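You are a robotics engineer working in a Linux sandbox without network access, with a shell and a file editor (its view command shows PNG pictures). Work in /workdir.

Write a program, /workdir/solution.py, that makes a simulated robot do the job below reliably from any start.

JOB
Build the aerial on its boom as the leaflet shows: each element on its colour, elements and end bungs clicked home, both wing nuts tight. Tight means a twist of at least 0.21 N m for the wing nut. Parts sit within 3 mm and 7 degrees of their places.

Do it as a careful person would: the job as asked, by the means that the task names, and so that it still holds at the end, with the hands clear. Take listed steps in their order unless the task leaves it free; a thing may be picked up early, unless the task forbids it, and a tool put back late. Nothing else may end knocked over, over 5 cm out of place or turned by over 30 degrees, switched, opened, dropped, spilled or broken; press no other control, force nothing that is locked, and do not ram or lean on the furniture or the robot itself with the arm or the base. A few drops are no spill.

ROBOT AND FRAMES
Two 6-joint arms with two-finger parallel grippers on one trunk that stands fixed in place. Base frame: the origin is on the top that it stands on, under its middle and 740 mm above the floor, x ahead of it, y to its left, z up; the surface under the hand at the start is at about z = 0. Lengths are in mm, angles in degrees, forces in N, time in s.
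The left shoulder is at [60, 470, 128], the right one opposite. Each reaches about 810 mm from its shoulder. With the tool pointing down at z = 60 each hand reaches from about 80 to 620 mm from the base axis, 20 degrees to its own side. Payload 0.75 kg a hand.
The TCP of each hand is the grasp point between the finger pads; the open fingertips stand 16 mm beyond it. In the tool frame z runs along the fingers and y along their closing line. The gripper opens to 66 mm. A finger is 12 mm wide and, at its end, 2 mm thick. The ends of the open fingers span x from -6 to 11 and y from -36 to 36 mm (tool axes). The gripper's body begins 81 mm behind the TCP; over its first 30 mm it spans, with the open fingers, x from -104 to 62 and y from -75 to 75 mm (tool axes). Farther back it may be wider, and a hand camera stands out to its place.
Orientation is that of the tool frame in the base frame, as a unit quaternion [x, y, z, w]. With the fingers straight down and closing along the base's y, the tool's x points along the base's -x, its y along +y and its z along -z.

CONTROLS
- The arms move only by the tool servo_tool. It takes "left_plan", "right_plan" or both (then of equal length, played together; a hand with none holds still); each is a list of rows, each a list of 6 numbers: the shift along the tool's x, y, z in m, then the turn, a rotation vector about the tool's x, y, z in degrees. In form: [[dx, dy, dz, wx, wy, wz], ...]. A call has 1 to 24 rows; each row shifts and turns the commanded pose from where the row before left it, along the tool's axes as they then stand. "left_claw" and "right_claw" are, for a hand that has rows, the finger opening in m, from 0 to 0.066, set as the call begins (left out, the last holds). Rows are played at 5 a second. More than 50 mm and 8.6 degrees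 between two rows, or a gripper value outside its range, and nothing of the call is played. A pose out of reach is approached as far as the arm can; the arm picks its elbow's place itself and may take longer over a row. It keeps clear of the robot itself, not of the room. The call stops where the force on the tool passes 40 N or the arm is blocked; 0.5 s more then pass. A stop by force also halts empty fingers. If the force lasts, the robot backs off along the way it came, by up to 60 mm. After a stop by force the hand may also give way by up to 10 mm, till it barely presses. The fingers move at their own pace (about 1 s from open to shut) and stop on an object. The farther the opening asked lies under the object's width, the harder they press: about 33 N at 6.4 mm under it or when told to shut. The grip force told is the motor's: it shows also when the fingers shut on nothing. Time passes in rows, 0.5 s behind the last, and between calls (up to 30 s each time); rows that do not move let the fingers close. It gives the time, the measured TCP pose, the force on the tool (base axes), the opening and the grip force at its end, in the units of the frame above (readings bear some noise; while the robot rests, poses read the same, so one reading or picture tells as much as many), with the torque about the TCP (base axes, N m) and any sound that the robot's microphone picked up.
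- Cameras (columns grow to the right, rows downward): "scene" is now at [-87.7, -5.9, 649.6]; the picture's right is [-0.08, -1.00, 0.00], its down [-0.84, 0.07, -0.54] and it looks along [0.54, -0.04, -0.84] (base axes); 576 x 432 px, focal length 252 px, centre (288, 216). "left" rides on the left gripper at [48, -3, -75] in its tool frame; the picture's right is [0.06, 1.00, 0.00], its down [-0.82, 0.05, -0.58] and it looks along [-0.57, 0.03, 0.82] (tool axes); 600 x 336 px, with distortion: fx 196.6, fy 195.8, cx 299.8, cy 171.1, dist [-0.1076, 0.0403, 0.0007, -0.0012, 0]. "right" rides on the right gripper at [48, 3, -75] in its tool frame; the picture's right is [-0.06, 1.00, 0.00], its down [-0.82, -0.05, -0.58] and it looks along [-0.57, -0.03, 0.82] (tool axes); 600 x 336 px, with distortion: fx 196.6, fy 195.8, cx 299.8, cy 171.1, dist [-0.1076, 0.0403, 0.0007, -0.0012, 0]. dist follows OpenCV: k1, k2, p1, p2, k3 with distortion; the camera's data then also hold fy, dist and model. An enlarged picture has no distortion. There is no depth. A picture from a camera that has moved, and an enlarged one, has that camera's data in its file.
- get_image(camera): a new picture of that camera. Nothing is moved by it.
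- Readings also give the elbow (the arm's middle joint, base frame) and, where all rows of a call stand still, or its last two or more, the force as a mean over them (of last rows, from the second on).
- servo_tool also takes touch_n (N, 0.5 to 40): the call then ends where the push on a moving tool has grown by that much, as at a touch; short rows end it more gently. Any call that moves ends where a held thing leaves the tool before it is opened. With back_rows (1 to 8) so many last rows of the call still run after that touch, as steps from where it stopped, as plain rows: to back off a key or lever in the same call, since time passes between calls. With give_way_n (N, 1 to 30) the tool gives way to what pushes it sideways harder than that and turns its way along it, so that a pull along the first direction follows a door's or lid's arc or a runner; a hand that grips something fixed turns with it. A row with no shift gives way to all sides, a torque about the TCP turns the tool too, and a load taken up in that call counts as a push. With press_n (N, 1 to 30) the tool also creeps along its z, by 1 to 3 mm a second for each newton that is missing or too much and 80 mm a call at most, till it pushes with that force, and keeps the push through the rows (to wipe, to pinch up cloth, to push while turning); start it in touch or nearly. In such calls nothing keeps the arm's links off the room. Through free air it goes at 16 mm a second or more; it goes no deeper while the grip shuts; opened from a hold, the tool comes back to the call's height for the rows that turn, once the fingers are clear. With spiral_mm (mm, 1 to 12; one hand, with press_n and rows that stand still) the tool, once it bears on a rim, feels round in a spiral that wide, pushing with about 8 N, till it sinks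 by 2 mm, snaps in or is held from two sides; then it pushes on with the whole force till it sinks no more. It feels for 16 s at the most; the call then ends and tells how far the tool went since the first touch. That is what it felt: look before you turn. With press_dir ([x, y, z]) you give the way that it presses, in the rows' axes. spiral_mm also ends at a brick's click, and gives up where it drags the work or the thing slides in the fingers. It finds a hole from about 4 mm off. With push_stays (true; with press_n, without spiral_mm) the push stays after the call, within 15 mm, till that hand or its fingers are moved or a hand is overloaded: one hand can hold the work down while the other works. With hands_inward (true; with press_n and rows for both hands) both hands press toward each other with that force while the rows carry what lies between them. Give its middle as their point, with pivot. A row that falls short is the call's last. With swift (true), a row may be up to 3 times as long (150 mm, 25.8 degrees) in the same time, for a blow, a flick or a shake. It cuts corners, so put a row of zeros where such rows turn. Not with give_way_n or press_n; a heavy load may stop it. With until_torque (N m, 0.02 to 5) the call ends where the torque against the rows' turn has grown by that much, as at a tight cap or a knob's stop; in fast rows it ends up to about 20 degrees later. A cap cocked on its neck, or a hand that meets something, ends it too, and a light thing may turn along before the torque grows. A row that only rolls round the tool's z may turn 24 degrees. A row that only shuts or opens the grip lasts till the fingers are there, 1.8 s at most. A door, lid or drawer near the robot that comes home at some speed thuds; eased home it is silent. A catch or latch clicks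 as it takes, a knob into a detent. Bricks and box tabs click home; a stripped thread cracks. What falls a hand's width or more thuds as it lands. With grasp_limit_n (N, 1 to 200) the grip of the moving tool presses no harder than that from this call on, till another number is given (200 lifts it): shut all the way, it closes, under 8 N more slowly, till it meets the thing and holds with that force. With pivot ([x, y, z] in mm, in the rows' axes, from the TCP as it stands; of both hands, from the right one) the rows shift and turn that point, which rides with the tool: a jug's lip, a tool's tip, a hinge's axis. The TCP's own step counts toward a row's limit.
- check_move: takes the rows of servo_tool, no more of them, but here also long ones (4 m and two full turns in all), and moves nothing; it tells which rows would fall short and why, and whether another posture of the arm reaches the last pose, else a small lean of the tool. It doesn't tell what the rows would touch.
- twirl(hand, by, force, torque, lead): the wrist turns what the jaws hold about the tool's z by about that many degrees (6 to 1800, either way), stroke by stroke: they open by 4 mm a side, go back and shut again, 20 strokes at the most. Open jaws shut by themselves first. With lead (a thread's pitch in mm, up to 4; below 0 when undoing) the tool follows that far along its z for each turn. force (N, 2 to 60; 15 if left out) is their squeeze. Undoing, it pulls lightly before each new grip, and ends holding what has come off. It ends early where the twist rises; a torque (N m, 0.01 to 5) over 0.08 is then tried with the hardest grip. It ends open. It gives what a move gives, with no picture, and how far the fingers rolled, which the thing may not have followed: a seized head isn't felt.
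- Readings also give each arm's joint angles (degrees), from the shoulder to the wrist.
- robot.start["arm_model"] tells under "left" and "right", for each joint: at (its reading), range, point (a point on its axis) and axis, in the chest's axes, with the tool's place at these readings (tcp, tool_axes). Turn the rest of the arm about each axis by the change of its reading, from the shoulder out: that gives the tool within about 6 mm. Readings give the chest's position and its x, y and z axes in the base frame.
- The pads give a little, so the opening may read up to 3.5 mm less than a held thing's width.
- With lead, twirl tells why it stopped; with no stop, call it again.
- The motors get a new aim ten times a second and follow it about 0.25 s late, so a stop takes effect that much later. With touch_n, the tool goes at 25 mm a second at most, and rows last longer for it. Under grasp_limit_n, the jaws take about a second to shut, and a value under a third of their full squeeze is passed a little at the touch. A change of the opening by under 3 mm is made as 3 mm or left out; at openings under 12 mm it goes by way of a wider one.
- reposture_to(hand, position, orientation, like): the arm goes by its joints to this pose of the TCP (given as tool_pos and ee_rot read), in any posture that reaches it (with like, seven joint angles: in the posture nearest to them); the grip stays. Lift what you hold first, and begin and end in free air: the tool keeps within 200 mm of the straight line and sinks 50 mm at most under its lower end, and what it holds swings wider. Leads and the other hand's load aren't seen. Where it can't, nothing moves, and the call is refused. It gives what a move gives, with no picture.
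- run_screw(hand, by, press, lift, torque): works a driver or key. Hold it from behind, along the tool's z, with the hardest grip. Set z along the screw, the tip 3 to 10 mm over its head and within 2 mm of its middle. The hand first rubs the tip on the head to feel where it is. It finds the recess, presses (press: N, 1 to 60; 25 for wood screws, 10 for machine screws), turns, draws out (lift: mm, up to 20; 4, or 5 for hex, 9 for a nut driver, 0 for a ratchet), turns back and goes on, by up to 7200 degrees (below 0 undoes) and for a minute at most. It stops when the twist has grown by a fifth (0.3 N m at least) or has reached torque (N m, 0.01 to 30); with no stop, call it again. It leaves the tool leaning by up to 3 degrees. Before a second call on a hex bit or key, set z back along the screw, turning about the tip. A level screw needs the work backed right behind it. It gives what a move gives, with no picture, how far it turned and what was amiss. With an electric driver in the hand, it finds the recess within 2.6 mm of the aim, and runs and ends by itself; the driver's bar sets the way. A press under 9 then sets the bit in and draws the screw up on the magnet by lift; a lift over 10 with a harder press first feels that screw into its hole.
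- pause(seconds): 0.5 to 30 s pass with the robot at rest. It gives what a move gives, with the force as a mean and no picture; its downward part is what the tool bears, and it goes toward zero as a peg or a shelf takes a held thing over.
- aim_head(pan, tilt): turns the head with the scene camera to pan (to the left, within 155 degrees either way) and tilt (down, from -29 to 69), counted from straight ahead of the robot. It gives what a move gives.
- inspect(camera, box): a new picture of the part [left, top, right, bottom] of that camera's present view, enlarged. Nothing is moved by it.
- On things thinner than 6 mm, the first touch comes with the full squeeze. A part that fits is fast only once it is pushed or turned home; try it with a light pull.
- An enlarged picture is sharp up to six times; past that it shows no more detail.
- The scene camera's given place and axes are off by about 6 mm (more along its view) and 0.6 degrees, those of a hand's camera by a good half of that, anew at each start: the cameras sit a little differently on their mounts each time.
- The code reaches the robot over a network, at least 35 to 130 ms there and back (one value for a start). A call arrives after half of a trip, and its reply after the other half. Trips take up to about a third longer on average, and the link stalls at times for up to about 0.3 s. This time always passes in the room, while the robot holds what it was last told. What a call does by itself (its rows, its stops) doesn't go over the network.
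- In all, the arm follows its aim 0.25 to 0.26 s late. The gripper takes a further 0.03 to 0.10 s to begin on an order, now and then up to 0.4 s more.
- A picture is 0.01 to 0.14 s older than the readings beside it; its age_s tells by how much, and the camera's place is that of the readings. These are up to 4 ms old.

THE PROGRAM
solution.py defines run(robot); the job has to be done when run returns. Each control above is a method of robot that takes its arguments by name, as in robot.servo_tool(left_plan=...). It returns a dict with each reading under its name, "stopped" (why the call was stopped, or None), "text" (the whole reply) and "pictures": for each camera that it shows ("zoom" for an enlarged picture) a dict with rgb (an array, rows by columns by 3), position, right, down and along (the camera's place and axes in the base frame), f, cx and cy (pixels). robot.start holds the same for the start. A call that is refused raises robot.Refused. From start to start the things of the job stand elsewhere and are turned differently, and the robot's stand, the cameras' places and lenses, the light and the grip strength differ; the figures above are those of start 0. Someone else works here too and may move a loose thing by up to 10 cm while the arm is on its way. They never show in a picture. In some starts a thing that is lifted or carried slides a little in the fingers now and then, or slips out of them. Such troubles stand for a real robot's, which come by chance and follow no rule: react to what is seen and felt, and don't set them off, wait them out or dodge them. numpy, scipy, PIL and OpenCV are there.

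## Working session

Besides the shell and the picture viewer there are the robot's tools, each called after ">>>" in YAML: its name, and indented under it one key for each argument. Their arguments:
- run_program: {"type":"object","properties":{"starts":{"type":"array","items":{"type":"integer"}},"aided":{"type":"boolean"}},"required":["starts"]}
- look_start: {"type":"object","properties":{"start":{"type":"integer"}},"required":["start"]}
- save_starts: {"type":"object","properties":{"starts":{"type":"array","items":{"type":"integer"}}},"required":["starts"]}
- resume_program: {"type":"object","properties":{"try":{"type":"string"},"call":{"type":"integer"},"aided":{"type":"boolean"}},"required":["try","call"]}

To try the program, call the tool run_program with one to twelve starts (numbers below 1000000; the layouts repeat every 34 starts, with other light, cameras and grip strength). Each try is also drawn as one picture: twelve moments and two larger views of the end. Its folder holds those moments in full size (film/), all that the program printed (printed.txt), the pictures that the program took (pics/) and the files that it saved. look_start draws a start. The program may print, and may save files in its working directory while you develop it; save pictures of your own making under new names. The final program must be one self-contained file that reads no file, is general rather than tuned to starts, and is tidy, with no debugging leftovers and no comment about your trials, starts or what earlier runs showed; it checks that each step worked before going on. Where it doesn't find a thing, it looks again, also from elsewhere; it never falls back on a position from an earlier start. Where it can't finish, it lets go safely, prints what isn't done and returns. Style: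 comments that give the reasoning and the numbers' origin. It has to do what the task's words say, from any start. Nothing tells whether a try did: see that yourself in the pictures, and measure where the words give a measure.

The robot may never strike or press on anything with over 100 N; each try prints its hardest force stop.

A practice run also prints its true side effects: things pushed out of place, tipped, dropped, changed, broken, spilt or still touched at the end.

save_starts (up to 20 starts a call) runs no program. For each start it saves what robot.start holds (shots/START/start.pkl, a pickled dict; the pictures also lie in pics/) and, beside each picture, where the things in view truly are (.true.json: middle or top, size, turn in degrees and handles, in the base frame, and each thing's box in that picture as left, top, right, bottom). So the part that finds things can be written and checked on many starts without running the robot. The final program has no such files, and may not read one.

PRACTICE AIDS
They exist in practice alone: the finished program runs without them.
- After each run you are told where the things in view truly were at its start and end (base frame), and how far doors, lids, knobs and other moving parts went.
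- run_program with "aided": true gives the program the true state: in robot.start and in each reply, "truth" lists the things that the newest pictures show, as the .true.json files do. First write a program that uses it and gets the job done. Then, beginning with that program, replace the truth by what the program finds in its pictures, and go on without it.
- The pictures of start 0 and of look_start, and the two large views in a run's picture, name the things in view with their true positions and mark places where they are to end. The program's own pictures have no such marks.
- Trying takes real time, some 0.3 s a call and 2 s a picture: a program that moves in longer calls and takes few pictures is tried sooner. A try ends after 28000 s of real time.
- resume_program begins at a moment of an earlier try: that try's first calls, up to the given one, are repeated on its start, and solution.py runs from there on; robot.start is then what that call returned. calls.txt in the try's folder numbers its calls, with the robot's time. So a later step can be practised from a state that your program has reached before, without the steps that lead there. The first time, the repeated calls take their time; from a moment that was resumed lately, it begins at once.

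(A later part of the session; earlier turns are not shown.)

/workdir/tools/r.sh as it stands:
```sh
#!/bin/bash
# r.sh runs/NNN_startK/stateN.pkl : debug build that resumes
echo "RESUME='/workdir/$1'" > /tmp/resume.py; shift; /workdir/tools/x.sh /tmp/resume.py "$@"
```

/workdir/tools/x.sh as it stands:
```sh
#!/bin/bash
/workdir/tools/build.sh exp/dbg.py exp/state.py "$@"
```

```bash
cd /workdir && cat src/70_bench.py src/85_nuts.py
```

```text
# ---------------------------------------------------------------------------------------------
# The bench: what lies where, and how a hand looks at, takes and carries it
# ---------------------------------------------------------------------------------------------

SEEN = 0.38             # a hand's pictures bear out over 0.45 of a part's edges where it is


def leverage(offset):
    """Turns a small step of a body at one point into its step at a point `offset` from there."""
    lever = np.eye(6)
    lever[:3, 3:] = -np.radians(np.cross(np.eye(3), offset))
    return lever


def local_spread(pose, deviations):
    """Six deviations along and about a pose's own axes, as a covariance in base axes."""
    axes = np.kron(np.eye(2), pose[:3, :3])
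    return axes @ np.diag(np.square(deviations)) @ axes.T


def locate_held(view, part, pose):
    """The fingers centre and square a part, but it may slide or swing between them, and a wing
    nut may rock and spin too. The wider search is made only if the narrower one leaves doubt."""
    tips, rock = view.tool @ shift(*FINGERTIPS - 5 * Z), max(1.5, part.kind.roll / 2)
    spread = local_spread(view.tool, (3, 1, 3, rock, 4, rock))
    fit = refine([view], part.shape, pose, pose, spread, (20, 10, 5, 3))
    slight = [angle * Y for angle in (0, 6, -6, 12, -12, 20, -20)]
    wide = [angle * Y for angle in range(-80, 81, 10)]
    if part.kind.roll:
        slight += [12 * X, -12 * X] + [angle * Z for angle in (12, -12, 24, -24)]
        wide += itertools.product((-12, 0, 12), (-20, 0, 20), (-45, -30, -15, 15, 30, 45))
    for swings, reach in ((slight, 9), (wide, 22)):
        other = locate([view], part.shape, [tips @ turn(*swing) @ inv(tips) @ pose
                                            for swing in swings], (1.5, reach), spread, keep=6)
        if beats(other, fit, 0.05 + apart(pose, other.pose)[1] / 300):
            fit = other
        distance, angle = apart(pose, fit.pose)
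        if fit.support > 0.6 and distance < 3 and angle < 4:
            break
    return fit


class Bench:
    def __init__(self, robot):
        self.robot, self.things = robot, all_things()
        self.arms, self.head = [Arm(robot, side) for side in ("left", "right")], Head(robot)
        self.parts = [thing for thing in self.things.values() if thing.home]
        self.boom, self.cradle = self.things["boom"], self.things["cradle"]
        self.stand = joined([(self.boom.shape, np.eye(4)), (self.cradle.shape, np.eye(4))])

    def obstacles(self, *but, **options):
        but += tuple(arm.held for arm in self.arms)
        return Obstacles([thing for thing in self.things.values() if thing not in but], **options)

    def on_top(self, tip):
        """The topmost part on the stud with this tip, which can be taken off unless it is a nut."""
        stack = [part for part in self.parts
                 if part.on_stud and part.seat is not None and part.home.tip == tip]
        return [part for part in stack[-1:] if "nut" not in part.name]

    def other(self, arm):
        return self.arms[arm is self.arms[0]]

    # --- moving about ---

    def way_to(self, arm, goal, margins=(18, 10, 4), opening=0):
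        """Joint angles that go up, over and down to `goal`, no higher than they must: what slips
        then falls less. Near the leaflet, the turning is done nearer to the robot."""
        obstacles, start = self.obstacles(), arm.pose
        opening = max(arm.opening, opening)

        def over(pose, height):
            """The pose at a height, drawn toward the shoulder if it is out of reach there."""
            inward = (arm.shoulder - pose)[:3, 3] * (1, 1, 0)
            for share in np.arange(0, 0.3, 0.02):
                via = raised(shift(*share * inward) @ pose, max(0, height - pose[2, 3]))
                if leeway(arm.joints_for(via)) > -2:
                    break
            return via

        def free(path, margin):
            if leeway(np.array(path)).min() < -4:
                return False
            halfway = [(a + b) / 2 for a, b in zip(path, path[1:])]
            for tool in map(arm.pose_at, path + halfway):
                if not (obstacles.arm_clear(arm, tool, opening, margin, margin, strict=False)
                        and (arm.held is None
                             or obstacles.clear(arm.held.shape, tool @ arm.grip, margin, margin))):
                    return False
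            return True

        for margin, back, height in itertools.product(margins, (0, 70, 140), range(60, 341, 35)):
            stops = [over(pose, height) for pose in (start, shift(-back) @ start,
                                                     shift(-back) @ goal, goal)]
            ends = arm.joints_for(np.array(stops))
            if np.isfinite(ends).all():
                across = [ends[0]] + [joints for a, b in zip(ends, ends[1:]) if (a != b).any()
                                      for joints in arm.sweep(a, b)]
                rise, fall = arm.line(start, stops[0]), arm.line(stops[-1], goal)
                if free(across, margin) and free(rise[1:] + [ends[0]], 0.5) and free(fall, 0.5):
                    return rise + across[1:] + fall
        return None

    def travel(self, arm, goal, **options):
        path = self.way_to(arm, goal, opening=options.get("opening", 0))
        if path is None:
            raise Trouble("no clear way for the %s hand" % arm.side)
        arm.run_path(path, **options)

    def park(self, arm):
        """Out of the other arm's way and of the scene camera's view."""
        parked = shift(250, 470 * arm.sign, 300) @ DOWN
        if apart(arm.pose, parked)[0] > 40:
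            self.travel(arm, parked)

    def call_on(self, arm):
        self.park(self.other(arm))
        arm.note(self.robot.pause(seconds=0.5))

    # --- looking with a hand ---

    def hide_behind(self, view, arm, *but):
        """Tells a view what may stand in front of the things it is to find."""
        view.blockers = [(Shape(finger_solids(arm.opening)), view.tool, 1.5)]
        for thing in self.things.values():
            pose = view.tool @ arm.grip if thing is arm.held else thing.pose
            if thing not in but and pose is not None:
                distance = thing.shape.distance(carry(inv(pose), [view.eye, view.tool[:3, 3]]))
                if distance.min() < 150:
                    view.blockers.append((thing.shape, pose, 1.5 if thing.seat is None else 0.5))

    def calibrate(self, arm):
        """Finds the arm's errors from views of the boom, which stays the frame of reference.

        One wrist joint is usually off by 3 to 5 degrees and the shoulder by up to 10 mm; once
        these are known, the readings hold to about 1 mm and 0.3 degrees."""
        stiffness = np.diag(1 / np.square([1, 1, 1, 3, 3, 3, 9, 9, 4, .4, .4, .1, 1, 1, 1, .3, .3, .3]))
        stand = self.stand

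        def rates(joints):
            pose = arm.pose_at(joints)
            return np.array([gap(pose, arm.pose_at(joints, arm.errors + 0.01 * step)) / 0.01
                             for step in np.eye(18)]).T

        def measure(view, search):
            """The tool's true pose as this view tells it, and the weight of that."""
            view.tool = arm.pose_at(view.joints)
            view.frame = view.tool @ arm.mount
            self.hide_behind(view, arm, self.boom, self.cradle)
            about = shift(*view.tool[:3, 3])
            if search:
                fit = locate([view], stand, [about @ turn(z=yaw) @ inv(about) @ self.boom.pose
                                             for yaw in np.arange(-6, 6.1, 1.5)],
                             20, (10, 10, 10, 3, 3, 3))
            else:
                fit = refine([view], stand, self.boom.pose, self.boom.pose, (4, 4, 4, 1, 1, 1))
            if not search: debug_view(view, [(stand, fit.pose)], 'calib %.2f' % fit.support) #DBG
            lever = leverage(carry(fit.pose, stand.middle) - about[:3, 3])
            scatter = np.linalg.inv(lever.T @ fit.weight @ lever + 1e-6 * np.eye(6))
            weight = np.linalg.inv(scatter + np.diag([.4, .4, .4, .15, .15, .15]) ** 2)
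            return view.joints, self.boom.pose @ inv(fit.pose) @ view.tool, weight * (fit.support > 0.4)

        def solve(sightings):
            for round_ in range(6):
                normal, pull = stiffness.copy(), -stiffness @ arm.errors
                for joints, tool, weight in sightings:
                    miss, rate = gap(arm.pose_at(joints), tool), rates(joints)
                    weight = weight / (1 + (round_ > 0) * miss @ weight @ miss / 15)
                    normal += rate.T @ weight @ rate
                    pull += rate.T @ weight @ miss
                arm.errors = arm.errors + np.linalg.solve(normal, pull)

        self.call_on(arm)
        obstacles, stations = self.obstacles(), []
        for x, yaw, lean in itertools.product(range(-220, 221, 55), range(0, 360, 45), (0, 35, -35)):
            tool = self.boom.pose @ shift(x, 0, BOOM_TOP) @ turn(z=yaw) @ DOWN @ turn(y=lean)
            tool = tool @ shift(-15, 0, -85)
            joints = arm.joints_for(tool)
            if leeway(joints) > 8 and obstacles.arm_clear(arm, tool, 66, 25, 70):
                stations.append((tool, rates(joints) / np.array([[1, 1, 1, .3, .3, .3]]).T))
        known, views, sightings = stiffness.copy(), [], []
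        for count in range(7):
            # Each next station is the one that tells most about what is still unknown.
            stations.sort(key=lambda s: -np.linalg.slogdet(known + s[1].T @ s[1])[1])
            for tool, rate in stations:
                path = self.way_to(arm, tool, margins=(22,))
                if path is not None:
                    break
            else:
                raise Trouble("the %s hand can't get over the boom" % arm.side)
            known += rate.T @ rate
            arm.run_path(path)
            if count == 0:
                arm.calibrate_mount()
            views.append(arm.picture([130, 10, 470, 200]))
            sightings.append(measure(views[-1], True))
            solve(sightings)
        sightings = [measure(view, False) for view in views]
        solve(sightings)
        print('calib', arm.side, arm.errors, [gap(arm.pose_at(j), t).round(1) for j, t, w in sightings], [bool(w.any()) for j,t,w in sightings]) #DBG
        if sum(weight.any() for _, _, weight in sightings) < 4:
            raise Trouble("the %s hand can't make out the boom" % arm.side)

    def spot(self, arm, part, reach=12.0):
        """Finds a part on the table in this hand's picture and keeps its pose; False if it can't."""
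        low, high = np.maximum(part.shape.low, -45), np.minimum(part.shape.high, 90)
        view = arm.picture_of(carry(part.pose, box(*zip(low - reach, high + reach))))
        self.hide_behind(view, arm, part)
        fit = locate([view], part.shape, [part.pose], reach, part.spread)
        if fit.support < 0.6:
            other = recognise(view, part, carry(part.pose, part.kind.core.mean(0)), reach)
            fit = other if beats(other, fit, 0.2) else fit
        debug_view(view, [(part.shape, fit.pose)], 'spot %s %.2f' % (part.name, fit.support)); print('  spot', part.name, round(fit.support, 2), gap(part.pose, part.kind.nearest(fit.pose, part.pose))) #DBG
        if fit.support > SEEN:
            part.pose = part.kind.nearest(fit.pose, part.pose)
        return fit.support > SEEN

    def check_grip(self, arm):
        """Finds the held part in the fingers; False if it can't be made out. In a shadow, chance
        edges behind it may fit as well as it does, so a wide swing has to show more clearly."""
        part = arm.held
        if arm.empty:
            raise Trouble("the %s has slipped out" % part.name)
        view = arm.picture_of(carry(arm.pose, box(70, 70, (-25, 45))))
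        self.hide_behind(view, arm, part)
        fit = locate_held(view, part, view.tool @ arm.grip)
        debug_view(view, [(part.shape, fit.pose)], 'grip %s %.2f' % (part.name, fit.support)); print('  grip', part.name, round(fit.support, 2), gap(arm.grip, inv(view.tool) @ fit.pose), arm.opening) #DBG
        seen = fit.support > (SEEN if apart(view.tool @ arm.grip, fit.pose)[1] < 15 else 0.5)
        if seen:
            arm.grip = inv(view.tool) @ fit.pose
        return seen

    # --- taking and putting down ---

    def take(self, move, part):
        arm, hold = move.arm, move.hold
        part.pose, way = move.taken, hold.tool
        part.tries[arm, id(hold)] += 1
        self.call_on(arm)
        self.travel(arm, part.pose @ way @ shift(z=-LOOK_BACK), opening=hold.width + PLAY)
        for back in (20, 0):
            if not self.spot(arm, part, 18 if back else 4):
                part.lose(mirage=True)
                raise Trouble("the %s is not where it was" % part.name)
            moved, turned = apart(move.taken, part.pose)
            if moved > 25 or turned > 12 + part.kind.roll:
                raise Trouble("the %s lies otherwise than it seemed" % part.name)
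            goal = raised(part.pose @ way, headroom(part.pose @ way, arm.opening)) @ shift(z=-back)
            arm.move(goal, 8.0)
            arm.settle(goal, 1.5 if back else 0.8, 3.0 if back else 1.0)
        arm.open_to(hold.width - 3 if hold.use == "drag" else 0)
        print('  closed', arm.opening, hold.width, gap(goal, arm.pose)) #DBG
        if not hold.width - 5 < arm.opening < hold.width + 3:
            arm.open_to(hold.width + PLAY)
            arm.move(arm.pose @ shift(z=-LOOK_BACK))
            raise Trouble("the fingers missed the %s" % part.name)
        tool, obstacles = arm.pose, self.obstacles(part)
        arm.held, arm.grip, arm.width = part, inv(way), arm.opening
        way = obstacles.way_out(arm, tool, hold.width, obstacles.ways_out(part, hold.use != "drag"))
        if way is None:
            self.let_go(arm)
            raise Trouble("the %s is hemmed in" % part.name)
        try:
            arm.run_path([arm.joints_for(motion @ tool) for motion in way])
        finally:
            if hold.use == "drag":
                self.let_go(arm)
        part.tries.clear()
        part.mirages, part.fallen = [], False
        if arm.held is not None:
            self.check_grip(arm)

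    def let_go(self, arm, back=LOOK_BACK):
        part, arm.held = arm.held, None
        part.pose = arm.pose @ arm.grip
        arm.open_to(arm.opening + 10)
        arm.move(arm.pose @ shift(z=-back), 10.0)

    def put_down(self, arm, place):
        part = arm.held
        self.travel(arm, raised(place, 45) @ inv(arm.grip))
        self.check_grip(arm)
        tool = place @ inv(arm.grip)
        tool = raised(tool, max(1.0, headroom(tool, arm.opening + 10)))
        arm.move(tool, 8.0)
        arm.settle(tool, 2.0, 1.2, strict=False)
        self.let_go(arm)
        part.pose = place
        self.spot(arm, part)


# ---------------------------------------------------------------------------------------------
# Wing nuts: the fingertips, one each side of the boss, push the wings round like a fork
# ---------------------------------------------------------------------------------------------

FORK = 19.0             # the opening: 2.7 mm clear of the boss on each side
STROKE = 160.0          # the wrist rolls from this far one way to as far the other
CLEAR = 27.0            # drawn back this far, the fingertips pass 11 mm over the wings
# The twist grows by 0.006 N m a degree once the nut is down. A reading holds 0.03 N m of the
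# wrist's friction and 0.04 of noise, so nearly twice the 0.21 that is asked leaves no doubt.
SNUG, TIGHT = 0.12, 0.40


class Fork:
    """A hand that rolls about the axis of its last joint, round a nut on its stud. The other
    joints stay at rest meanwhile, so their friction holds the hand in place.

    Beside the reflector's upright there is no room for that unless the hand leans away."""

    def __init__(self, arm, nut, lean):
        self.arm, self.nut, self.axis = arm, nut, turn(*lean) @ DOWN
        # The lowest corner of a fingertip, 13.6 mm out, stays 2.5 mm over the nut's foot.
        self.depth = 11 - 2.5 - 13.6 * np.sin(np.radians(np.linalg.norm(lean))) - FINGERTIPS[2]
        self.axis = self.axis @ turn(z=-arm.joints_for(self.pose(0))[5])

    def pose(self, roll, back=0.0):
        """`roll` is the wrist's angle. The hand's axis crosses the nut's at the wings' middle."""
        return (shift(*carry(self.nut.pose, 11 * Z)) @ self.axis @ turn(z=roll)
                @ shift(z=self.depth - back) @ nudge(np.eye(4), self.arm.errors[12:]))

    def fits(self, obstacles):
        return all(obstacles.arm_clear(self.arm, self.pose(roll, back), FORK + 5, 2)
                   for roll in np.linspace(-STROKE, STROKE, 17) for back in (0, CLEAR))

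    def entry(self):
        """The first roll at which the fingers come down midway between the wings, 40 degrees
        before they meet them."""
        wings = (inv(self.pose(0)) @ self.nut.pose)[:2, 0]
        return (np.degrees(np.arctan2(wings[1], wings[0])) + STROKE) % 180 - STROKE

    def roll_to(self, end, step, **options):
        """Gives why it was stopped, if it was."""
        angle = end - self.arm.joints[5]
        count = int(abs(angle) / step) + 1
        stopped = self.arm.play([STILL[:5] + [float(angle / count)]] * count + [STILL], **options)
        if stopped and "force" in stopped:
            raise Trouble(stopped)
        return stopped or ""

    def come_down(self, tool, inward):
        """The shift `inward` is made last, when the fingers are round the boss."""
        arm, over = self.arm, tool @ shift(z=-18)
        self.roll_to(arm.joints_for(tool)[5], 23.0, opening=FORK)
        arm.move(over, 6.0)
        arm.settle(over, 1.0, 3.0)
        arm.move(tool @ shift(z=-3), 6.0)
        arm.move(shift(*inward) @ tool, 6.0)
        arm.settle(shift(*inward) @ tool, 1.0, 1.0)

    def spin(self, inward):
        """One stroke with the fingers apart; True if the nut has come down."""
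        self.come_down(self.pose(self.entry()), inward)
        return "torque" in self.roll_to(STROKE, 8.0, until_torque=SNUG)

    def twist(self):
        """About the tool's z it is the last joint's own torque, free of the others' friction."""
        readings = [self.arm.robot.pause(seconds=0.5)[self.arm.side + "_torque"] for _ in range(3)]
        return abs(self.arm.read[:3, 2] @ np.mean(readings, 0))

    def squeeze(self, inward):
        """One stroke with the fingers shut on the boss, since apart they ride up over the wings
        at 0.3 N m. Gives the twist that was reached, or None if the grip failed.

        The hand now turns about the nut's own axis, and bears down lightly: left to itself it
        would wander enough to lift the boom out of its cradle."""
        def turned(angle):
            return axis @ turn(z=-angle) @ inv(axis) @ halfway

        arm, axis, twist = self.arm, shift(*carry(self.nut.pose, 5 * Z)), None
        halfway = self.pose(self.entry() + 50, -1.5) @ shift(-FINGERTIPS[0])
        self.come_down(turned(-30), 0 * Z)
        arm.open_to(0)
        print('   squeezed', arm.opening, gap(turned(-30), arm.pose), arm.force) #DBG
        for angle in (-30, -20, *range(-12, 49, 6)):
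            if arm.reply["stopped"] or not 10.5 < arm.opening < 15:     # the boss is 13.6 mm thick
                twist = None
                break
            arm.push(shift(*inward) @ turned(angle), -3 * Z)
            twist = self.twist()
            print('   twist', angle, round(twist, 2), arm.opening, arm.force, gap(shift(*inward) @ turned(angle), arm.pose)) #DBG
            if twist > TIGHT:
                break
        ease(arm)
        return twist

    def withdraw(self):
        """Comes off the wings first, lest they lift the boom by their friction, and makes sure of
        its height, lest a finger undo the nut as the wrist rolls back."""
        arm = self.arm
        if arm.opening < FORK - 2:
            arm.open_to(FORK + 4)
        self.roll_to(arm.joints[5] - 20, 10.0)
        clear = self.pose(arm.joints[5], CLEAR)
        arm.move(clear, 8.0)
        arm.settle(clear, 3.0, 2.5)


class Screwer(Fitter):

    def fork_for(self, nut):
        """The most upright fork that has room, by the nearer arm if it can."""
        nut.pose = self.boom.pose @ nut.seat
        obstacles = self.obstacles(nut, self.boom, above=nut.pose[2, 3] + 4)
        arms = sorted(self.arms, key=lambda arm: apart(arm.shoulder, nut.pose)[0])
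        for lean, arm, bearing in itertools.product((0, 12, 16, 20, 25), arms, (0, 30, -30, 180)):
            about = (self.boom.pose @ turn(z=bearing))[:3, 1]
            fork = Fork(arm, nut, -lean * about)
            if np.isfinite(fork.axis).all() and fork.fits(obstacles):
                print('  fork', arm.side, lean, bearing) #DBG
                return fork
        raise Trouble("no hand has room to turn the %s" % nut.name)

    def see_nut(self, arm, nut):
        """A nut on its stud shows how its wings stand, and where the boom has slid to. It runs
        down from 6 to 12 mm under the tip. The boom can roll 9 degrees in its cradle."""
        for _ in range(2):
            place = shift(nut.seat[0, 3], 0, nut.home.tip - 9 - BOOM_AXIS)
            view = arm.picture_of(carry(nut.pose, box(56, 56, (-5, 25))))
            self.hide_behind(view, arm, nut, self.boom)
            fits = []
            for roll in (0, 9, -9):
                guesses = [self.boom.pose @ shift(z=BOOM_AXIS) @ turn(x=roll) @ place @ turn(z=yaw)
                           for yaw in range(0, 180, 12)]
                fits.append(locate([view], nut.shape, guesses, 8, (3, 3, 2, 1, 1, 8), keep=6))
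                if fits[-1].support > 0.6:
                    break
            fit = best(fits)
            debug_view(view, [(nut.shape, fit.pose)], 'nut %.2f' % fit.support); print('  nut', np.array([f.support for f in fits]), carry(inv(self.boom.pose), fit.pose[:3, 3]), 'yaw %.0f' % np.degrees(np.arctan2(fit.pose[1, 0], fit.pose[0, 0])), fit.pose[:2, 2]) #DBG
            if fit.support > SEEN:
                self.slide_boom((inv(self.boom.pose) @ fit.pose)[0, 3] - nut.seat[0, 3])
                nut.pose = fit.pose
                return
            arm.move(arm.pose @ shift(z=-20), 8.0)
        nut.lose()
        raise Trouble("the %s is not on its stud" % nut.name)

    def tighten(self, nut):
        """Half a turn a stroke; a nut has about six turns to go. Each stroke also draws the loose
        boom toward the middle of its play, or it would wander off. If the boom is left rolled
        over against the posts, up to two more squeezes right it."""
        fork = self.fork_for(nut)
        arm, snug, tight = fork.arm, False, 0
        self.call_on(arm)
        self.travel(arm, fork.pose(0, 45), opening=FORK + 4)
        arm.move(fork.pose(0, CLEAR), 8.0)
        for _ in range(28):
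            self.see_nut(arm, nut)
            seen = inv(self.boom.pose) @ nut.pose
            if tight > 2 or tight and abs(seen[1, 2]) < np.sin(np.radians(4)):
                return
            inward = (self.way_to_middle(7.5) / 5
                      - np.clip(carry(seen, 8 * Z)[1], -6, 6) * self.boom.pose[:3, 1])
            if snug:
                twist = fork.squeeze(inward)
                if twist is not None:
                    snug, tight = twist > SNUG, tight + (twist > TIGHT)
            else:
                snug = fork.spin(inward)
                print('  stroke', arm.joints[5].round(), snug, inward, gap(shift(*inward) @ fork.pose(arm.joints[5]), arm.pose)) #DBG
            fork.withdraw()
        if not tight:
            raise Trouble("the %s does not come tight" % nut.name)
```

```bash
cd /workdir && cat src/90_job.py; cat exp/dbg.py exp/state.py exp/h1.py
```

```text
# ---------------------------------------------------------------------------------------------
# The job: look, choose the next move, make it, and look again
# ---------------------------------------------------------------------------------------------

HEAD_AIMS = ((-8, 58), (15, 52), (-30, 52))     # the first takes in all that the arms reach
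ELBOW_ROOM = Kind(Shape([(rod((0, 0, 0), (0, 0, 30), 60), "")]), spacing=8.0)


class Builder(Screwer):

    # --- finding things ---

    def find_bench(self):
        for arm in self.arms:
            self.park(arm)
        leaflet = self.things["leaflet"]
        for aim in HEAD_AIMS:
            self.head.aim(*aim)
            views = [self.head.picture_of(patch) for patch in PATCHES]
            self.boom.pose = self.cradle.pose = find_boom(self.head, views, self.stand)
            leaflet.pose = find_leaflet(self.head, leaflet)
            if self.boom.pose is not None and leaflet.pose is not None:
                break
        else:
            raise Trouble("the boom and the leaflet are not to be found")
        self.seek(self.head, views)
        for arm in self.arms:
            self.calibrate(arm)
        if self.missing():
            self.look_round()

    def missing(self):
        return [part for part in self.parts if part.pose is None]

    def seek(self, camera, views):
        search(camera, views, self.missing(), self.things.values())

    def behind_others(self, view, *but):
        view = copy.copy(view)
        view.blockers = [(ROBOT_FEET, np.eye(4), 0.0)] + [
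            (thing.shape, thing.pose, 2.0) for thing in self.things.values()
            if thing not in but and thing.pose is not None]
        return view

    def see_slide(self):
        """A mishap can slide the boom farther than a hand looks for it. For a small slide the
        hands' own measure is the better one."""
        mounted = [part for part in self.parts if part.seat is not None]
        view = self.head.picture_of(carry(self.boom.pose, box(560, 130, (0, 90))))
        view, aerial = self.behind_others(view, self.boom, *mounted), self.aerial(mounted)
        spread = local_spread(self.boom.pose, (2, .7, .7, .1, .1, .1))
        fit = best(refine([view], aerial, guess, guess, spread, (3, 2))
                   for guess in (self.boom.pose @ shift(x) for x in range(-30, 31, 3)))
        way = (inv(self.boom.pose) @ fit.pose)[0, 3]
        debug_view(view, [(aerial, fit.pose)], 'slide %.2f' % fit.support); print('  slide', round(fit.support, 2), gap(self.boom.pose, fit.pose), round((inv(self.cradle.pose) @ self.boom.pose)[0, 3], 1)) #DBG
        if fit.support > SEEN and abs(way) > 3:
            self.slide_boom(way)

    def support_on_stud(self, part):
        """How well the scene camera bears out that a part is on its stud."""
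        place = self.boom.pose @ part.home.seats[0]
        view = self.head.picture_of(carry(place, box(*zip(part.shape.low - 15, part.shape.high + 15))))
        fit = locate([self.behind_others(view, part)], part.shape, [place], 6, (3, 3, 3, 1, 1, 2))
        debug_view(view, [(part.shape, fit.pose)], 'on stud %.2f' % fit.support); print('  on stud', part.name, round(fit.support, 2), gap(place, fit.pose)) #DBG
        return fit.support

    def is_gone(self, part, views):
        """A part on the table is known by its colour, one on a stud by its edges."""
        if part.seat is not None:
            return part in self.on_top(part.home.tip) and self.support_on_stud(part) < CHANCE
        share = painted_share([self.behind_others(view, part) for view in views], part, part.pose)
        return share is not None and share < 0.3

    def survey(self):
        """Anything loose may have been moved meanwhile: what is gone is searched for."""
        for arm in self.arms:
            self.park(arm)
        self.see_slide()
        views = [self.head.picture_of(patch) for patch in PATCHES]
        for view in views:
            view.masks = paint_masks(view)
        lost = set(self.missing())
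        for part in self.parts:
            if part in lost:                    # a hand may have failed to see it on its stud
                seat = part.home.seats[0]
                if (part.on_stud and "nut" not in part.name and part is self.undone()[0]
                        and part.last_seen is not None and part.last_seen[2] > BOOM_AXIS
                        and self.support_on_stud(part) > 0.55):
                    part.pose, part.seat, part.fallen = self.boom.pose @ seat, seat, False
            elif self.is_gone(part, views):
                print('  gone', part.name) #DBG
                part.lose()
        self.seek(self.head, views)
        if set(self.missing()) - lost:
            self.look_round()

    def look_round(self):
        """The hands look where the scene camera can't: behind the boom and the robot's feet."""
        behind = self.boom.pose[0, 3] - 10
        for x, y, yaw in ((behind, 110, 0), (260, 470, 180), (behind, 400, 0), (130, 130, 0)):
            for arm in self.arms[::-1]:
                tool = shift(x, y * arm.sign, 200) @ turn(z=yaw) @ DOWN
                tool = next((tool @ turn(z=roll) for roll in (0, 20, -20)
                             if leeway(arm.joints_for(tool @ turn(z=roll))) > 0), None)
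                if not self.missing() or tool is None:
                    continue
                self.call_on(arm)
                path = self.way_to(arm, tool)
                if path is not None:
                    arm.run_path(path, opening=66)
                    view = arm.picture([110, 0, 490, 213])
                    self.hide_behind(view, arm, *self.things.values())
                    self.seek(arm, [view])

    def look_closely(self, part):
        """The scene camera may be wrong by some mm, or about the way a small part lies."""
        height = max(110, carry(part.pose, part.shape.corners)[:, 2].max() + 45)
        tools = [shift(*part.middle[:2], height) @ turn(z=yaw) @ DOWN @ turn(y=lean)
                 for lean in (0, 25) for yaw in range(0, 360, 45)]
        for arm, tool in sorted(itertools.product(self.arms, tools),
                                key=lambda pair: -min(leeway(pair[0].joints_for(pair[1])), 10)):
            if self.way_to(arm, tool) is not None:
                self.call_on(arm)
                self.travel(arm, tool, opening=66)
                if not self.spot(arm, part, 18):
                    part.lose(mirage=True)
                return

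    def find(self, part):
        """Looks again, then from elsewhere, and at last also where it seemed to be in vain."""
        self.survey()
        if part.pose is None:
            self.look_round()
        if part.pose is None:
            part.mirages = []
            self.survey()
        if part.pose is not None and part.fallen:
            self.look_closely(part)
        if part.pose is None:
            raise Trouble("the %s is not to be found" % part.name)

    # --- choosing a move ---

    def built(self, parts):
        """Stand-ins for these parts as they will be once they are mounted."""
        ghosts = [Thing(part.name, part.kind) for part in parts if part.seat is None]
        for ghost in ghosts:
            ghost.seat = self.things[ghost.name].home.seats[0]
            ghost.pose = self.boom.pose @ ghost.seat
        return ghosts

    def trapped(self, part):
        """Whether the parts that come before this one would keep the hands from it."""
        ghosts = self.built(self.parts[:self.parts.index(part)])
        if Obstacles(ghosts).tree.query(part.middle)[0] > part.shape.radius + 120:
            return False
        fixed = [thing for thing in self.things.values() if thing.seat is not None or not thing.home]
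        route = Route(self.arms, part, Obstacles(fixed + ghosts), 6)
        return not any(route.liftable(*taking) for taking in route.takings()
                       if route.grips[taking[0]][1].use != "drag")

    def move_of(self, part, making_way_for=None, without=()):
        """The next move of a part toward its seat, or aside if it is making way for another."""
        things = [thing for thing in self.things.values() if thing is not part and thing not in without]
        later, among = None, things
        if making_way_for is not None:
            ghosts = self.built(self.parts[:self.parts.index(part)])
            among = [thing for thing in things if thing.seat is not None or not thing.home]
            later = Obstacles(things + ghosts + self.elbow_room(making_way_for))
        for margin in (5, 2):
            move = Route(self.arms, part, Obstacles(things), margin, later).next_move(
                self.boom.pose @ part.home.seats[0],
                lambda arm, grip: self.seat_for(arm, part, grip, among, spare=2) is not None)
            if move is not None:
                return move
        return None

    @staticmethod
    def elbow_room(part):
        """A stand-in for the space that a hand needs round a part."""
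        room = Thing("room", ELBOW_ROOM)
        room.pose = shift(*part.middle[:2])
        return [room]

    def next_move(self, part, making_way_for=None, waiting=()):
        """Gives a part and its move: this part, or else the loose one that is in its way."""
        move = self.move_of(part, making_way_for)
        if move is not None:
            return part, move
        places = np.array([part.middle, carry(self.boom.pose @ part.home.seats[0], part.shape.middle)])
        others = [other for other in self.parts if other.seat is None and other.pose is not None
                  and other is not part]
        room = {other: other.shape.distance(carry(inv(other.pose), places)).min() for other in others}
        others = sorted((other for other in others if room[other] < part.shape.radius + 150), key=room.get)
        for count, other in enumerate(others):
            if other not in waiting and self.move_of(part, making_way_for, others[:count + 1]):
                return self.next_move(other, part, (*waiting, part))
        raise Trouble("no hand can get at the %s" % part.name)

    def choose(self, part):
        """Parts that would be trapped are put aside first, while they can still be reached."""
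        for other in self.parts[self.parts.index(part) + 1:]:
            if other.pose is not None and other.seat is None and self.trapped(other):
                try:
                    return self.next_move(other, other)
                except Trouble:
                    pass                    # there may be room for it when more is mounted
        try:
            return self.next_move(part)
        except Trouble:
            for other in self.parts:
                other.tries.clear()
            self.look_closely(part)
            raise

    # --- making it ---

    def recover(self):
        """Draws the hands back from whatever they were at, and puts down what they hold."""
        ease(*self.arms)
        for arm in self.arms:
            arm.note(self.robot.pause(seconds=0.5))
            arm.relieve()
            if arm.held is not None and arm.empty:
                arm.held.pose = arm.pose @ arm.grip
                arm.held.lose()
                arm.held = None
            if arm.held is not None:
                self.lift_off(arm)
            elif arm.pose[2, 3] < 130:
                arm.open_to(arm.opening + 8)
                arm.move(arm.pose @ shift(z=-30), 8.0)
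        for arm in self.arms:
            part = arm.held
            if part is not None:
                self.check_grip(arm)
                part.pose = arm.pose @ arm.grip
                place = Route(self.arms, part, self.obstacles(), 2).place_for_held(arm)
                if place is None:
                    raise Trouble("there is no room to put the %s down" % part.name)
                self.put_down(arm, place)

    def undone(self):
        return [part for part in self.parts if not part.done]

    def advance(self, part):
        """Makes the next move toward fitting a part, unless an earlier one has come off."""
        if part.seat is None:
            self.find(part)
            if part is not self.undone()[0] or part.seat is not None:
                return
            self.centre_boom()
            moved, move = self.choose(part)
            print('MOVE', self.robot.n, moved.name, move.arm.side, [h is move.hold for h in moved.kind.holds].index(True), move.hold.use, moved.middle.round(), 'mount' if move.put is None else move.put[:2, 3].round()) #DBG
            self.take(move, moved)
            if move.put is not None:
                if move.arm.held is not None:
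                    self.put_down(move.arm, move.put)
                return
            self.mount(move.arm)
        if "nut" in part.name:
            self.tighten(part)
        part.done = True

    def build(self):
        """Each part may take 30 moves, and 9 of them may go wrong. A ValueError is a pose that
        has no solution."""
        moves, troubles, upset = collections.Counter(), collections.Counter(), False
        while self.undone():
            part = self.undone()[0]
            moves[part] += 1
            if moves[part] > 30 or troubles[part] > 9:
                raise Trouble("the %s can't be fitted" % part.name)
            if troubles[part] > DEBUG_TROUBLES: raise Trouble('debug limit') #DBG
            try:
                if upset:
                    self.recover()
                upset = False
                save_state(self, self.robot) #DBG
                self.advance(part)
            except (Trouble, self.robot.Refused, ValueError) as trouble:
                print("Trying again:", trouble)
                if not isinstance(trouble, Trouble): __import__('traceback').print_exc(file=__import__('sys').stdout) #DBG
                troubles[part] += 1
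                upset = True

    def finish(self):
        """Leaves the hands empty and clear."""
        for step in (self.recover, *(functools.partial(self.park, arm) for arm in self.arms)):
            try:
                step()
            except (Trouble, self.robot.Refused, ValueError) as trouble:
                print("While clearing away:", trouble)


def run(robot):
    robot = Spy(robot) #DBG
    builder = load_state(robot, RESUME) if RESUME else Builder(robot) #DBG
    #REAL builder = Builder(robot)
    try:
        if not RESUME: builder.find_bench() #DBG
        #REAL builder.find_bench()
        builder.build()
    except (Trouble, robot.Refused, ValueError) as trouble:
        print("Stopped:", trouble)
    builder.finish()
    save_state(builder, robot) #DBG
    left = [part.name for part in builder.undone()]
    print("Not done: " + ", ".join(left) if left else "The aerial is built.")

import os
np.set_printoptions(precision=2, suppress=True, linewidth=200)
_dbg=[0]
def debug_view(view,items,label):
    im=view.rgb.copy()
    for n,(shape,pose) in enumerate(items):
        for u in Outline(view,shape,pose,spacing=4,limit=1500).pixels:
            x,y=np.round(u).astype(int); im[y,x]=[(0,255,0),(255,0,255),(0,255,255),(255,255,0)][n%4]
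    _dbg[0]+=1; cv2.putText(im,'%d %s'%(_dbg[0],label),(3,14),0,.5,(255,255,0),1)
    cv2.imwrite('v%03d.jpg'%_dbg[0],im[...,::-1],[1,88]); print('[v%d]'%_dbg[0],end='')
    if KEEP_VIEWS: pickle.dump(dict(label=label,rgb=cv2.imencode('.png',view.rgb)[1],focal=view.focal,centre=view.centre,frame=view.frame,pose=items[0][1],blockers=[(s.solids,p,m) for s,p,m in view.blockers]),open('v%03d.pkl'%_dbg[0],'wb'))
KEEP_VIEWS=True
import pickle, re
class Spy:
    """logs every call"""
    KNOWN=('tool_pos','ee_rot','wrist_force','torque','gripper_width','gripper_force','joint angles','elbow','chest','head pan','time','text','pictures','stopped','truth','joints allow','mean force','stops so far')
    def __init__(s,robot):
        s._r=robot; s.start=robot.start; s.Refused=robot.Refused; s.n=0; s.f=open('log.txt','w'); s.loud=False; s.truth={}; s.t=0
    def __getattr__(s,name):
        fn=getattr(s._r,name)
        def call(**kw):
            r=fn(**kw); s.n+=1
            o={k:(len(v) if k.endswith('plan') else np.round(v,3).tolist() if isinstance(v,(float,list,tuple,np.ndarray)) else v) for k,v in kw.items()}
            line='#%d [%.0f] %s %s'%(s.n,_time.time()-_t0,name,o)
            sides=[h for h in('left','right') if h+'_plan' in kw or kw.get('hand')==h]
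            for h in sides:
                line+=' t=%.0f p=%s q=%s F=%s T=%s w=%.1f g=%.0f'%(r['time'],np.array(r[h+'_tool_pos']),np.array(r[h+'_joint angles']),np.array(r.get(h+'_mean force',r[h+'_wrist_force'])),np.array(r[h+'_torque']),r[h+'_gripper_width'],r[h+'_gripper_force'])
            extra={k:v for k,v in r.items() if not any(x in k for x in s.KNOWN) and k not in('age_s',)}
            if extra: line+=' EXTRA %s'%extra
            if r.get('stopped'): line+=' STOP '+r['stopped']
            told=[l for l in r['text'].split('\n') if not re.match(r'(time|left|right|chest|head pan|truth|stops so|stopped)',l.strip())] if name not in('inspect','get_image') else []
            told=[l for l in told if l.strip() and not re.match(r'\s*(played|all) ',l)]
            s.f.write(line+' | '+' / '.join(told)[:600]+'\n'); s.f.flush()
            if s.loud and name not in('inspect','get_image') or 'passed its limit' in (r.get('stopped') or ''): print('   ',line,'|',' / '.join(told)[:400])
            s.last=r; s.t=r.get('time',s.t)
            return r
        return call

import time as _time
_t0=_time.time()
def tell(robot,*names,cam='scene'):
    r=robot.get_image(camera=cam); tr=r.get('truth') or []; tr=tr['things'] if isinstance(tr,dict) else tr
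    for t in tr:
        if any(n in t['name'] for n in names): print('   TRUTH',t['name'],t['centre'],t['yaw'],t.get('tilt'),{k:v for k,v in t.items() if k not in('name','centre','yaw','tilt','box','size')})
def save_state(b,robot):
    pickle.dump(({k:(t.pose,t.seat) for k,t in b.things.items()},[{k:(v.name if k=='held' and v else v) for k,v in a.__dict__.items() if k!='robot'} for a in b.arms],robot.n,(b.head.error,b.head.lens),
       {k:v for k,v in b.__dict__.items() if k not in('robot','things','arms','head','parts','boom','cradle','stand')}),open('state%d.pkl'%robot.n,'wb'))
    print('STATE',robot.n,'wall %.0f'%(_time.time()-_t0),'cpu %.0f'%_time.process_time(),'sim %.0f'%getattr(robot,'t',0))
def load_state(robot,path):
    T,A,robot.n,H,rest=pickle.load(open(path,'rb'))
    real=Arm.__init__
    def fake(self,robot,side): pass
    Arm.__init__=fake; b=Builder(robot); Arm.__init__=real
    for k,(p,s) in T.items(): b.things[k].pose,b.things[k].seat,b.things[k].done=p,s,s is not None and 'nut' not in k
    for k in DONE: b.things[k].done=True
    b.head.error,b.head.lens=H; b.__dict__.update(rest)
    r=robot.pause(seconds=.5)
    for a,d in zip(b.arms,A):
        a.clicked=False; a.__dict__.update(d); a.robot=robot; a.held=b.things.get(a.held); a.note(r)
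    return b
RESUME=None
DONE=()
DEBUG_TROUBLES=4
exec(open('/workdir/tools/dev.py').read()); exec(open('/workdir/exp/state.py').read())
class R:
    def pause(s,**k): return None
def offline(path):
    real=Arm.note; Arm.note=lambda s,r:None
    b=load_state(R(),path); Arm.note=real; return b
```

```bash
cd /workdir && echo "DONE=('first nut',)" > /tmp/done1.py && tools/r.sh runs/047_start53/state1269.pkl /tmp/done1.py && cat src/80_fit.py | head -200
```

```text
2622 solution.py


# ---------------------------------------------------------------------------------------------
# Fitting the parts to the boom, which lies loose in its cradle and slides along it at 1 N
# ---------------------------------------------------------------------------------------------

# Places tried for a hole that has 0.8 mm of play on its stud, in three rounds.
PECKS = [[0 * Z, *ring(0 * Z, UP, 1.2, 6)], [0 * Z, *ring(0 * Z, UP, 1.6, 8)], ring(0 * Z, UP, 2.6, 12)]
PUSHES = (4, 10, 15, 20, 24, 27, 30)        # N; push fits go home at 5 to about 25


class Fitter(Bench):

    def slide_boom(self, way):
        self.boom.pose = self.boom.pose @ shift(x=way)
        for part in self.parts:
            if part.seat is not None:
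                part.pose = self.boom.pose @ part.seat

    def way_to_middle(self, most):
        """The shift, of `most` mm at most, toward the middle of the boom's play. The cradle's
        posts are in the way of the reflector's foot from -7 mm on, of the white element from 11."""
        slid = (inv(self.cradle.pose) @ self.boom.pose)[0, 3]
        return np.clip(2 - slid, -most, most) * self.boom.pose[:3, 0]

    def aerial(self, parts):
        return joined([(self.boom.shape, np.eye(4))] + [(part.shape, part.seat) for part in parts])

    def see_boom(self, arm, point, reach=8, needed=True):
        """The boom's pose as this hand sees it round a point of it, true to 0.3 mm there.

        The mounted parts hide much of it, so they help to find it; but as some of them have
        play, the last fit is of the boom alone."""
        guess = self.boom.pose
        view = arm.picture_of(carry(guess, point + box(70 + 2 * reach, 50, (-20, 10))))
        near = [part for part in self.parts
                if part.seat is not None and abs(part.seat[0, 3] - point[0]) < 120]

        def fit_from(shape, start, deviations, reaches):
            lever = leverage(guess[:3, :3] @ (shape.middle - point))
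            spread = lever @ local_spread(guess, deviations) @ lever.T
            return refine([view], shape, start, start, spread, reaches)

        self.hide_behind(view, arm, self.boom, *near)
        aerial = self.aerial(near)
        fit = best(fit_from(aerial, guess @ shift(x, y), (3, 3, 1, .5, .4, .5), (12, 6, 3))
                   for x in range(-reach, reach + 1, 2) for y in (-1.5, 1.5))
        print('  aerial', round(fit.support, 2), carry(inv(guess) @ fit.pose, point) - point, gap(guess, fit.pose)[3:]) #DBG
        if fit.support < CHANCE:
            if needed:
                raise Trouble("the boom can't be made out")
            return guess
        view.blockers += [(part.shape, fit.pose @ part.seat, 0.5) for part in near]
        fit = fit_from(self.boom.shape, fit.pose, (.7, .7, .5, .3, .3, .3), (4, 3))
        debug_view(view, [(self.boom.shape, fit.pose)], 'boom %.2f' % fit.support); print('  boom', round(fit.support, 2), carry(inv(guess) @ fit.pose, point) - point, gap(guess, fit.pose)[3:]) #DBG
        if fit.support < CHANCE and not needed:
            return guess
        self.slide_boom((carry(inv(guess) @ fit.pose, point) - point)[0])
        return fit.pose

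    def see_stud(self, arm, tip, rough):
        """The boom's pose as the tip of a stud alone gives it, true to 0.2 mm: the holes round it
        have play. Its height stays as calibrated, since that is what the camera tells worst."""
        stud = Shape([stud_solid(tip[0], tip[2])])
        guess = shift(*(carry(rough, tip) - carry(self.boom.pose, tip))[:2]) @ self.boom.pose
        view = arm.picture_of(carry(guess, tip + box(24, 24, (-10, 0))))
        self.hide_behind(view, arm, self.boom)
        fit = locate([view], stud, [guess], 8, (2, 2, .01, .01, .01, .01), keep=3, restarts=0)
        debug_view(view, [(stud, fit.pose)], 'stud %.2f' % fit.support); print('  stud', round(fit.support, 2), gap(guess, fit.pose)[:3]) #DBG
        if fit.support < CHANCE:
            raise Trouble("the stud can't be made out")
        self.slide_boom((inv(self.boom.pose) @ fit.pose)[0, 3])
        return fit.pose

    def see_seated(self, arm, part, place):
        view = arm.picture_of(carry(place, box(80, 80, (-5, 25))))
        self.hide_behind(view, arm, part)
        fit = locate([view], part.shape, [place], 8, (3, 3, 3, 2, 2, 4))
        debug_view(view, [(part.shape, fit.pose)], 'seat %.2f' % fit.support); print('  seat', part.name, round(fit.support, 2), gap(place, fit.pose)) #DBG
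        return fit

    def stations(self, part, seat, grip):
        """The tool's poses on the last of the way to a seat. A peg or stud is sighted from 32 mm
        to one side, where the part does not hide it and the camera looks nearly straight down.
        A bung leaves the boom's mouth in sight from as far back."""
        tool = self.boom.pose @ seat @ inv(grip)
        if part.home.tip is None:
            inward = self.boom.pose[:3, :3] @ seat[:3, 2]
            return [shift(*-32 * inward) @ tool, tool]
        over = raised(tool, part.home.tip + 9 - seat[2, 3])
        return [shift(*tool[:3, :2] @ (-32, 8) * (1, 1, 0)) @ over, over, tool]

    def seat_for(self, arm, part, grip, things, spare=0):
        """The seat that this arm reaches most easily with this grip among `things`, or None.
        A plan keeps some mm and degrees to `spare`, as no part is gripped just as planned."""
        things = [thing for thing in things if thing not in (part, self.boom, self.cradle)]
        tall = Obstacles(things, above=62)      # the fingers work over all that is lower
        loose = Obstacles([thing for thing in things if thing.seat is None])
        width, easiest, most = abs(carry(grip, part.shape.solids[0])[:, 1]).max() * 2, None, 1 + spare
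        for seat in part.home.seats:
            tools = self.stations(part, seat, grip)
            ease = min(leeway(arm.joints_for(np.array(tools))).min(), 30)
            if ease > most and tools[0][2, 2] < -0.85 and all(
                    tall.arm_clear(arm, tool, width + 10, 2 + spare)
                    and loose.clear(part.shape, tool @ grip, 4 + spare) for tool in tools):
                easiest, most = seat, ease
        if easiest is not None and part.home.tip is None:
            return easiest if self.boom_hold(self.other(arm), easiest[0, 3], things) else None
        return easiest

    def sight(self, arm, seat):
        """Carries the held part over its peg or stud; gives the seat's pose in the base frame."""
        tip = np.array([seat[0, 3], 0, arm.held.home.tip])
        boom = self.see_boom(arm, tip, needed=not arm.held.on_stud)
        if arm.held.on_stud:
            boom = self.see_stud(arm, tip, boom)
        for under in self.on_top(tip[2]):
            # The bare boom bears out up to 0.4 of such a part's edges, the part itself over 0.55.
            if self.see_seated(arm, under, boom @ under.seat).support < 0.46:
                raise Trouble("the %s is no longer on its stud" % under.name)
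        arm.move(raised(boom @ seat, tip[2] + 9 - seat[2, 3]) @ inv(arm.grip), 8.0)
        return boom @ seat

    def approach(self, arm):
        """Brings the held part to the first station of a seat, and gives that seat. If the part
        has swung in the fingers on the way, the seat and the station are chosen anew."""
        part = arm.held
        for _ in range(3):
            seat = self.seat_for(arm, part, arm.grip, self.things.values())
            if seat is None:
                break
            station = self.stations(part, seat, arm.grip)[0]
            distance, angle = apart(arm.pose, station)
            if distance < 45 and angle < 25:
                arm.move(station, 8.0)
            else:
                self.travel(arm, station)
            if not self.check_grip(arm):
                break
            if apart(station, self.stations(part, seat, arm.grip)[0])[1] < 6:
                return seat
        raise Trouble("the %s can't be mounted as it is held" % part.name)

    @staticmethod
    def short_of(arm, place):
        """How far the held part still has to go down."""
        return (arm.pose @ arm.grip)[2, 3] - place[2, 3]

    def clip_on(self, arm, seat, _):
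        """An element's legs meet the boom 9 mm over its seat and its peg 4 mm over it. If it
        stays that high, more force would only drive it up between the fingers."""
        if carry(seat @ inv(arm.grip), FINGERTIPS)[2] < BOOM_TOP + 1:
            raise Trouble("the %s sits too deep in the fingers" % arm.held.name)
        place = self.sight(arm, seat)
        tool = place @ inv(arm.grip)
        arm.move(raised(tool, 12), 4.0)
        arm.settle(raised(tool, 12), 0.5, 1.2)
        arm.move(tool, 2.0)
        for force in PUSHES:
            high = self.short_of(arm, place) > (7 if force < 20 else 3.5)
            if arm.clicked or arm.reply["stopped"] or force > 4 and high:
                break
            arm.push(tool, -force * Z)
            print('  push', force, gap(tool, arm.pose), arm.force, arm.clicked) #DBG
        ease(arm)
        arm.relieve()
        return arm.clicked

    def peck(self, arm, place, entry, offsets):
        """Lowers the held part from just over its stud's tip, which it meets `entry` above its
        place, till it has gone 4 mm past that. Gives the place at which it did, or None."""
        for tried in (shift(*offset) @ place for offset in offsets):
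            tool = tried @ inv(arm.grip)
            arm.move(raised(tool, entry + 3), 4.0)
            arm.settle(raised(tool, entry + 3), 0.45, 1.2)
            arm.move(raised(tool, entry - 7), 2.0)
            print('  peck', (tried - place)[:2, 3], gap(tool, arm.pose), 'past entry', round(entry - gap(tool, arm.pose)[2], 1), arm.force) #DBG
            if self.short_of(arm, place) > entry - 4 and arm.force[2] < 10:
                arm.push(raised(tool, entry - 7), -3 * Z)       # only the joints may have stuck
                ease(arm)
                print('   push', gap(tool, arm.pose), arm.force) #DBG
            if self.short_of(arm, place) < entry - 4:
                return tried
            arm.relieve()
        return None

    def slip_on(self, arm, seat, attempt):
        """Lowers a part over a stud, and presses it down with 4 N."""
        entry = arm.held.home.tip - arm.held.home.roof - seat[2, 3]
        place = self.peck(arm, self.sight(arm, seat), entry, PECKS[attempt])
        grip = arm.grip
        if place is None or not self.check_grip(arm):
            return False
        # The hand also sinks where the part has only slid or tipped in the fingers.
        if apart(grip, arm.grip)[0] > 3 or grip[:3, 2] @ arm.grip[:3, 2] < np.cos(np.radians(10)):
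            return False
        if arm.held.name == "reflector":        # it draws the boom along by the stud
            way = self.way_to_middle(20)
            arm.move(shift(*way) @ arm.pose, 2.0)
            self.slide_boom(way @ self.boom.pose[:3, 0])
```

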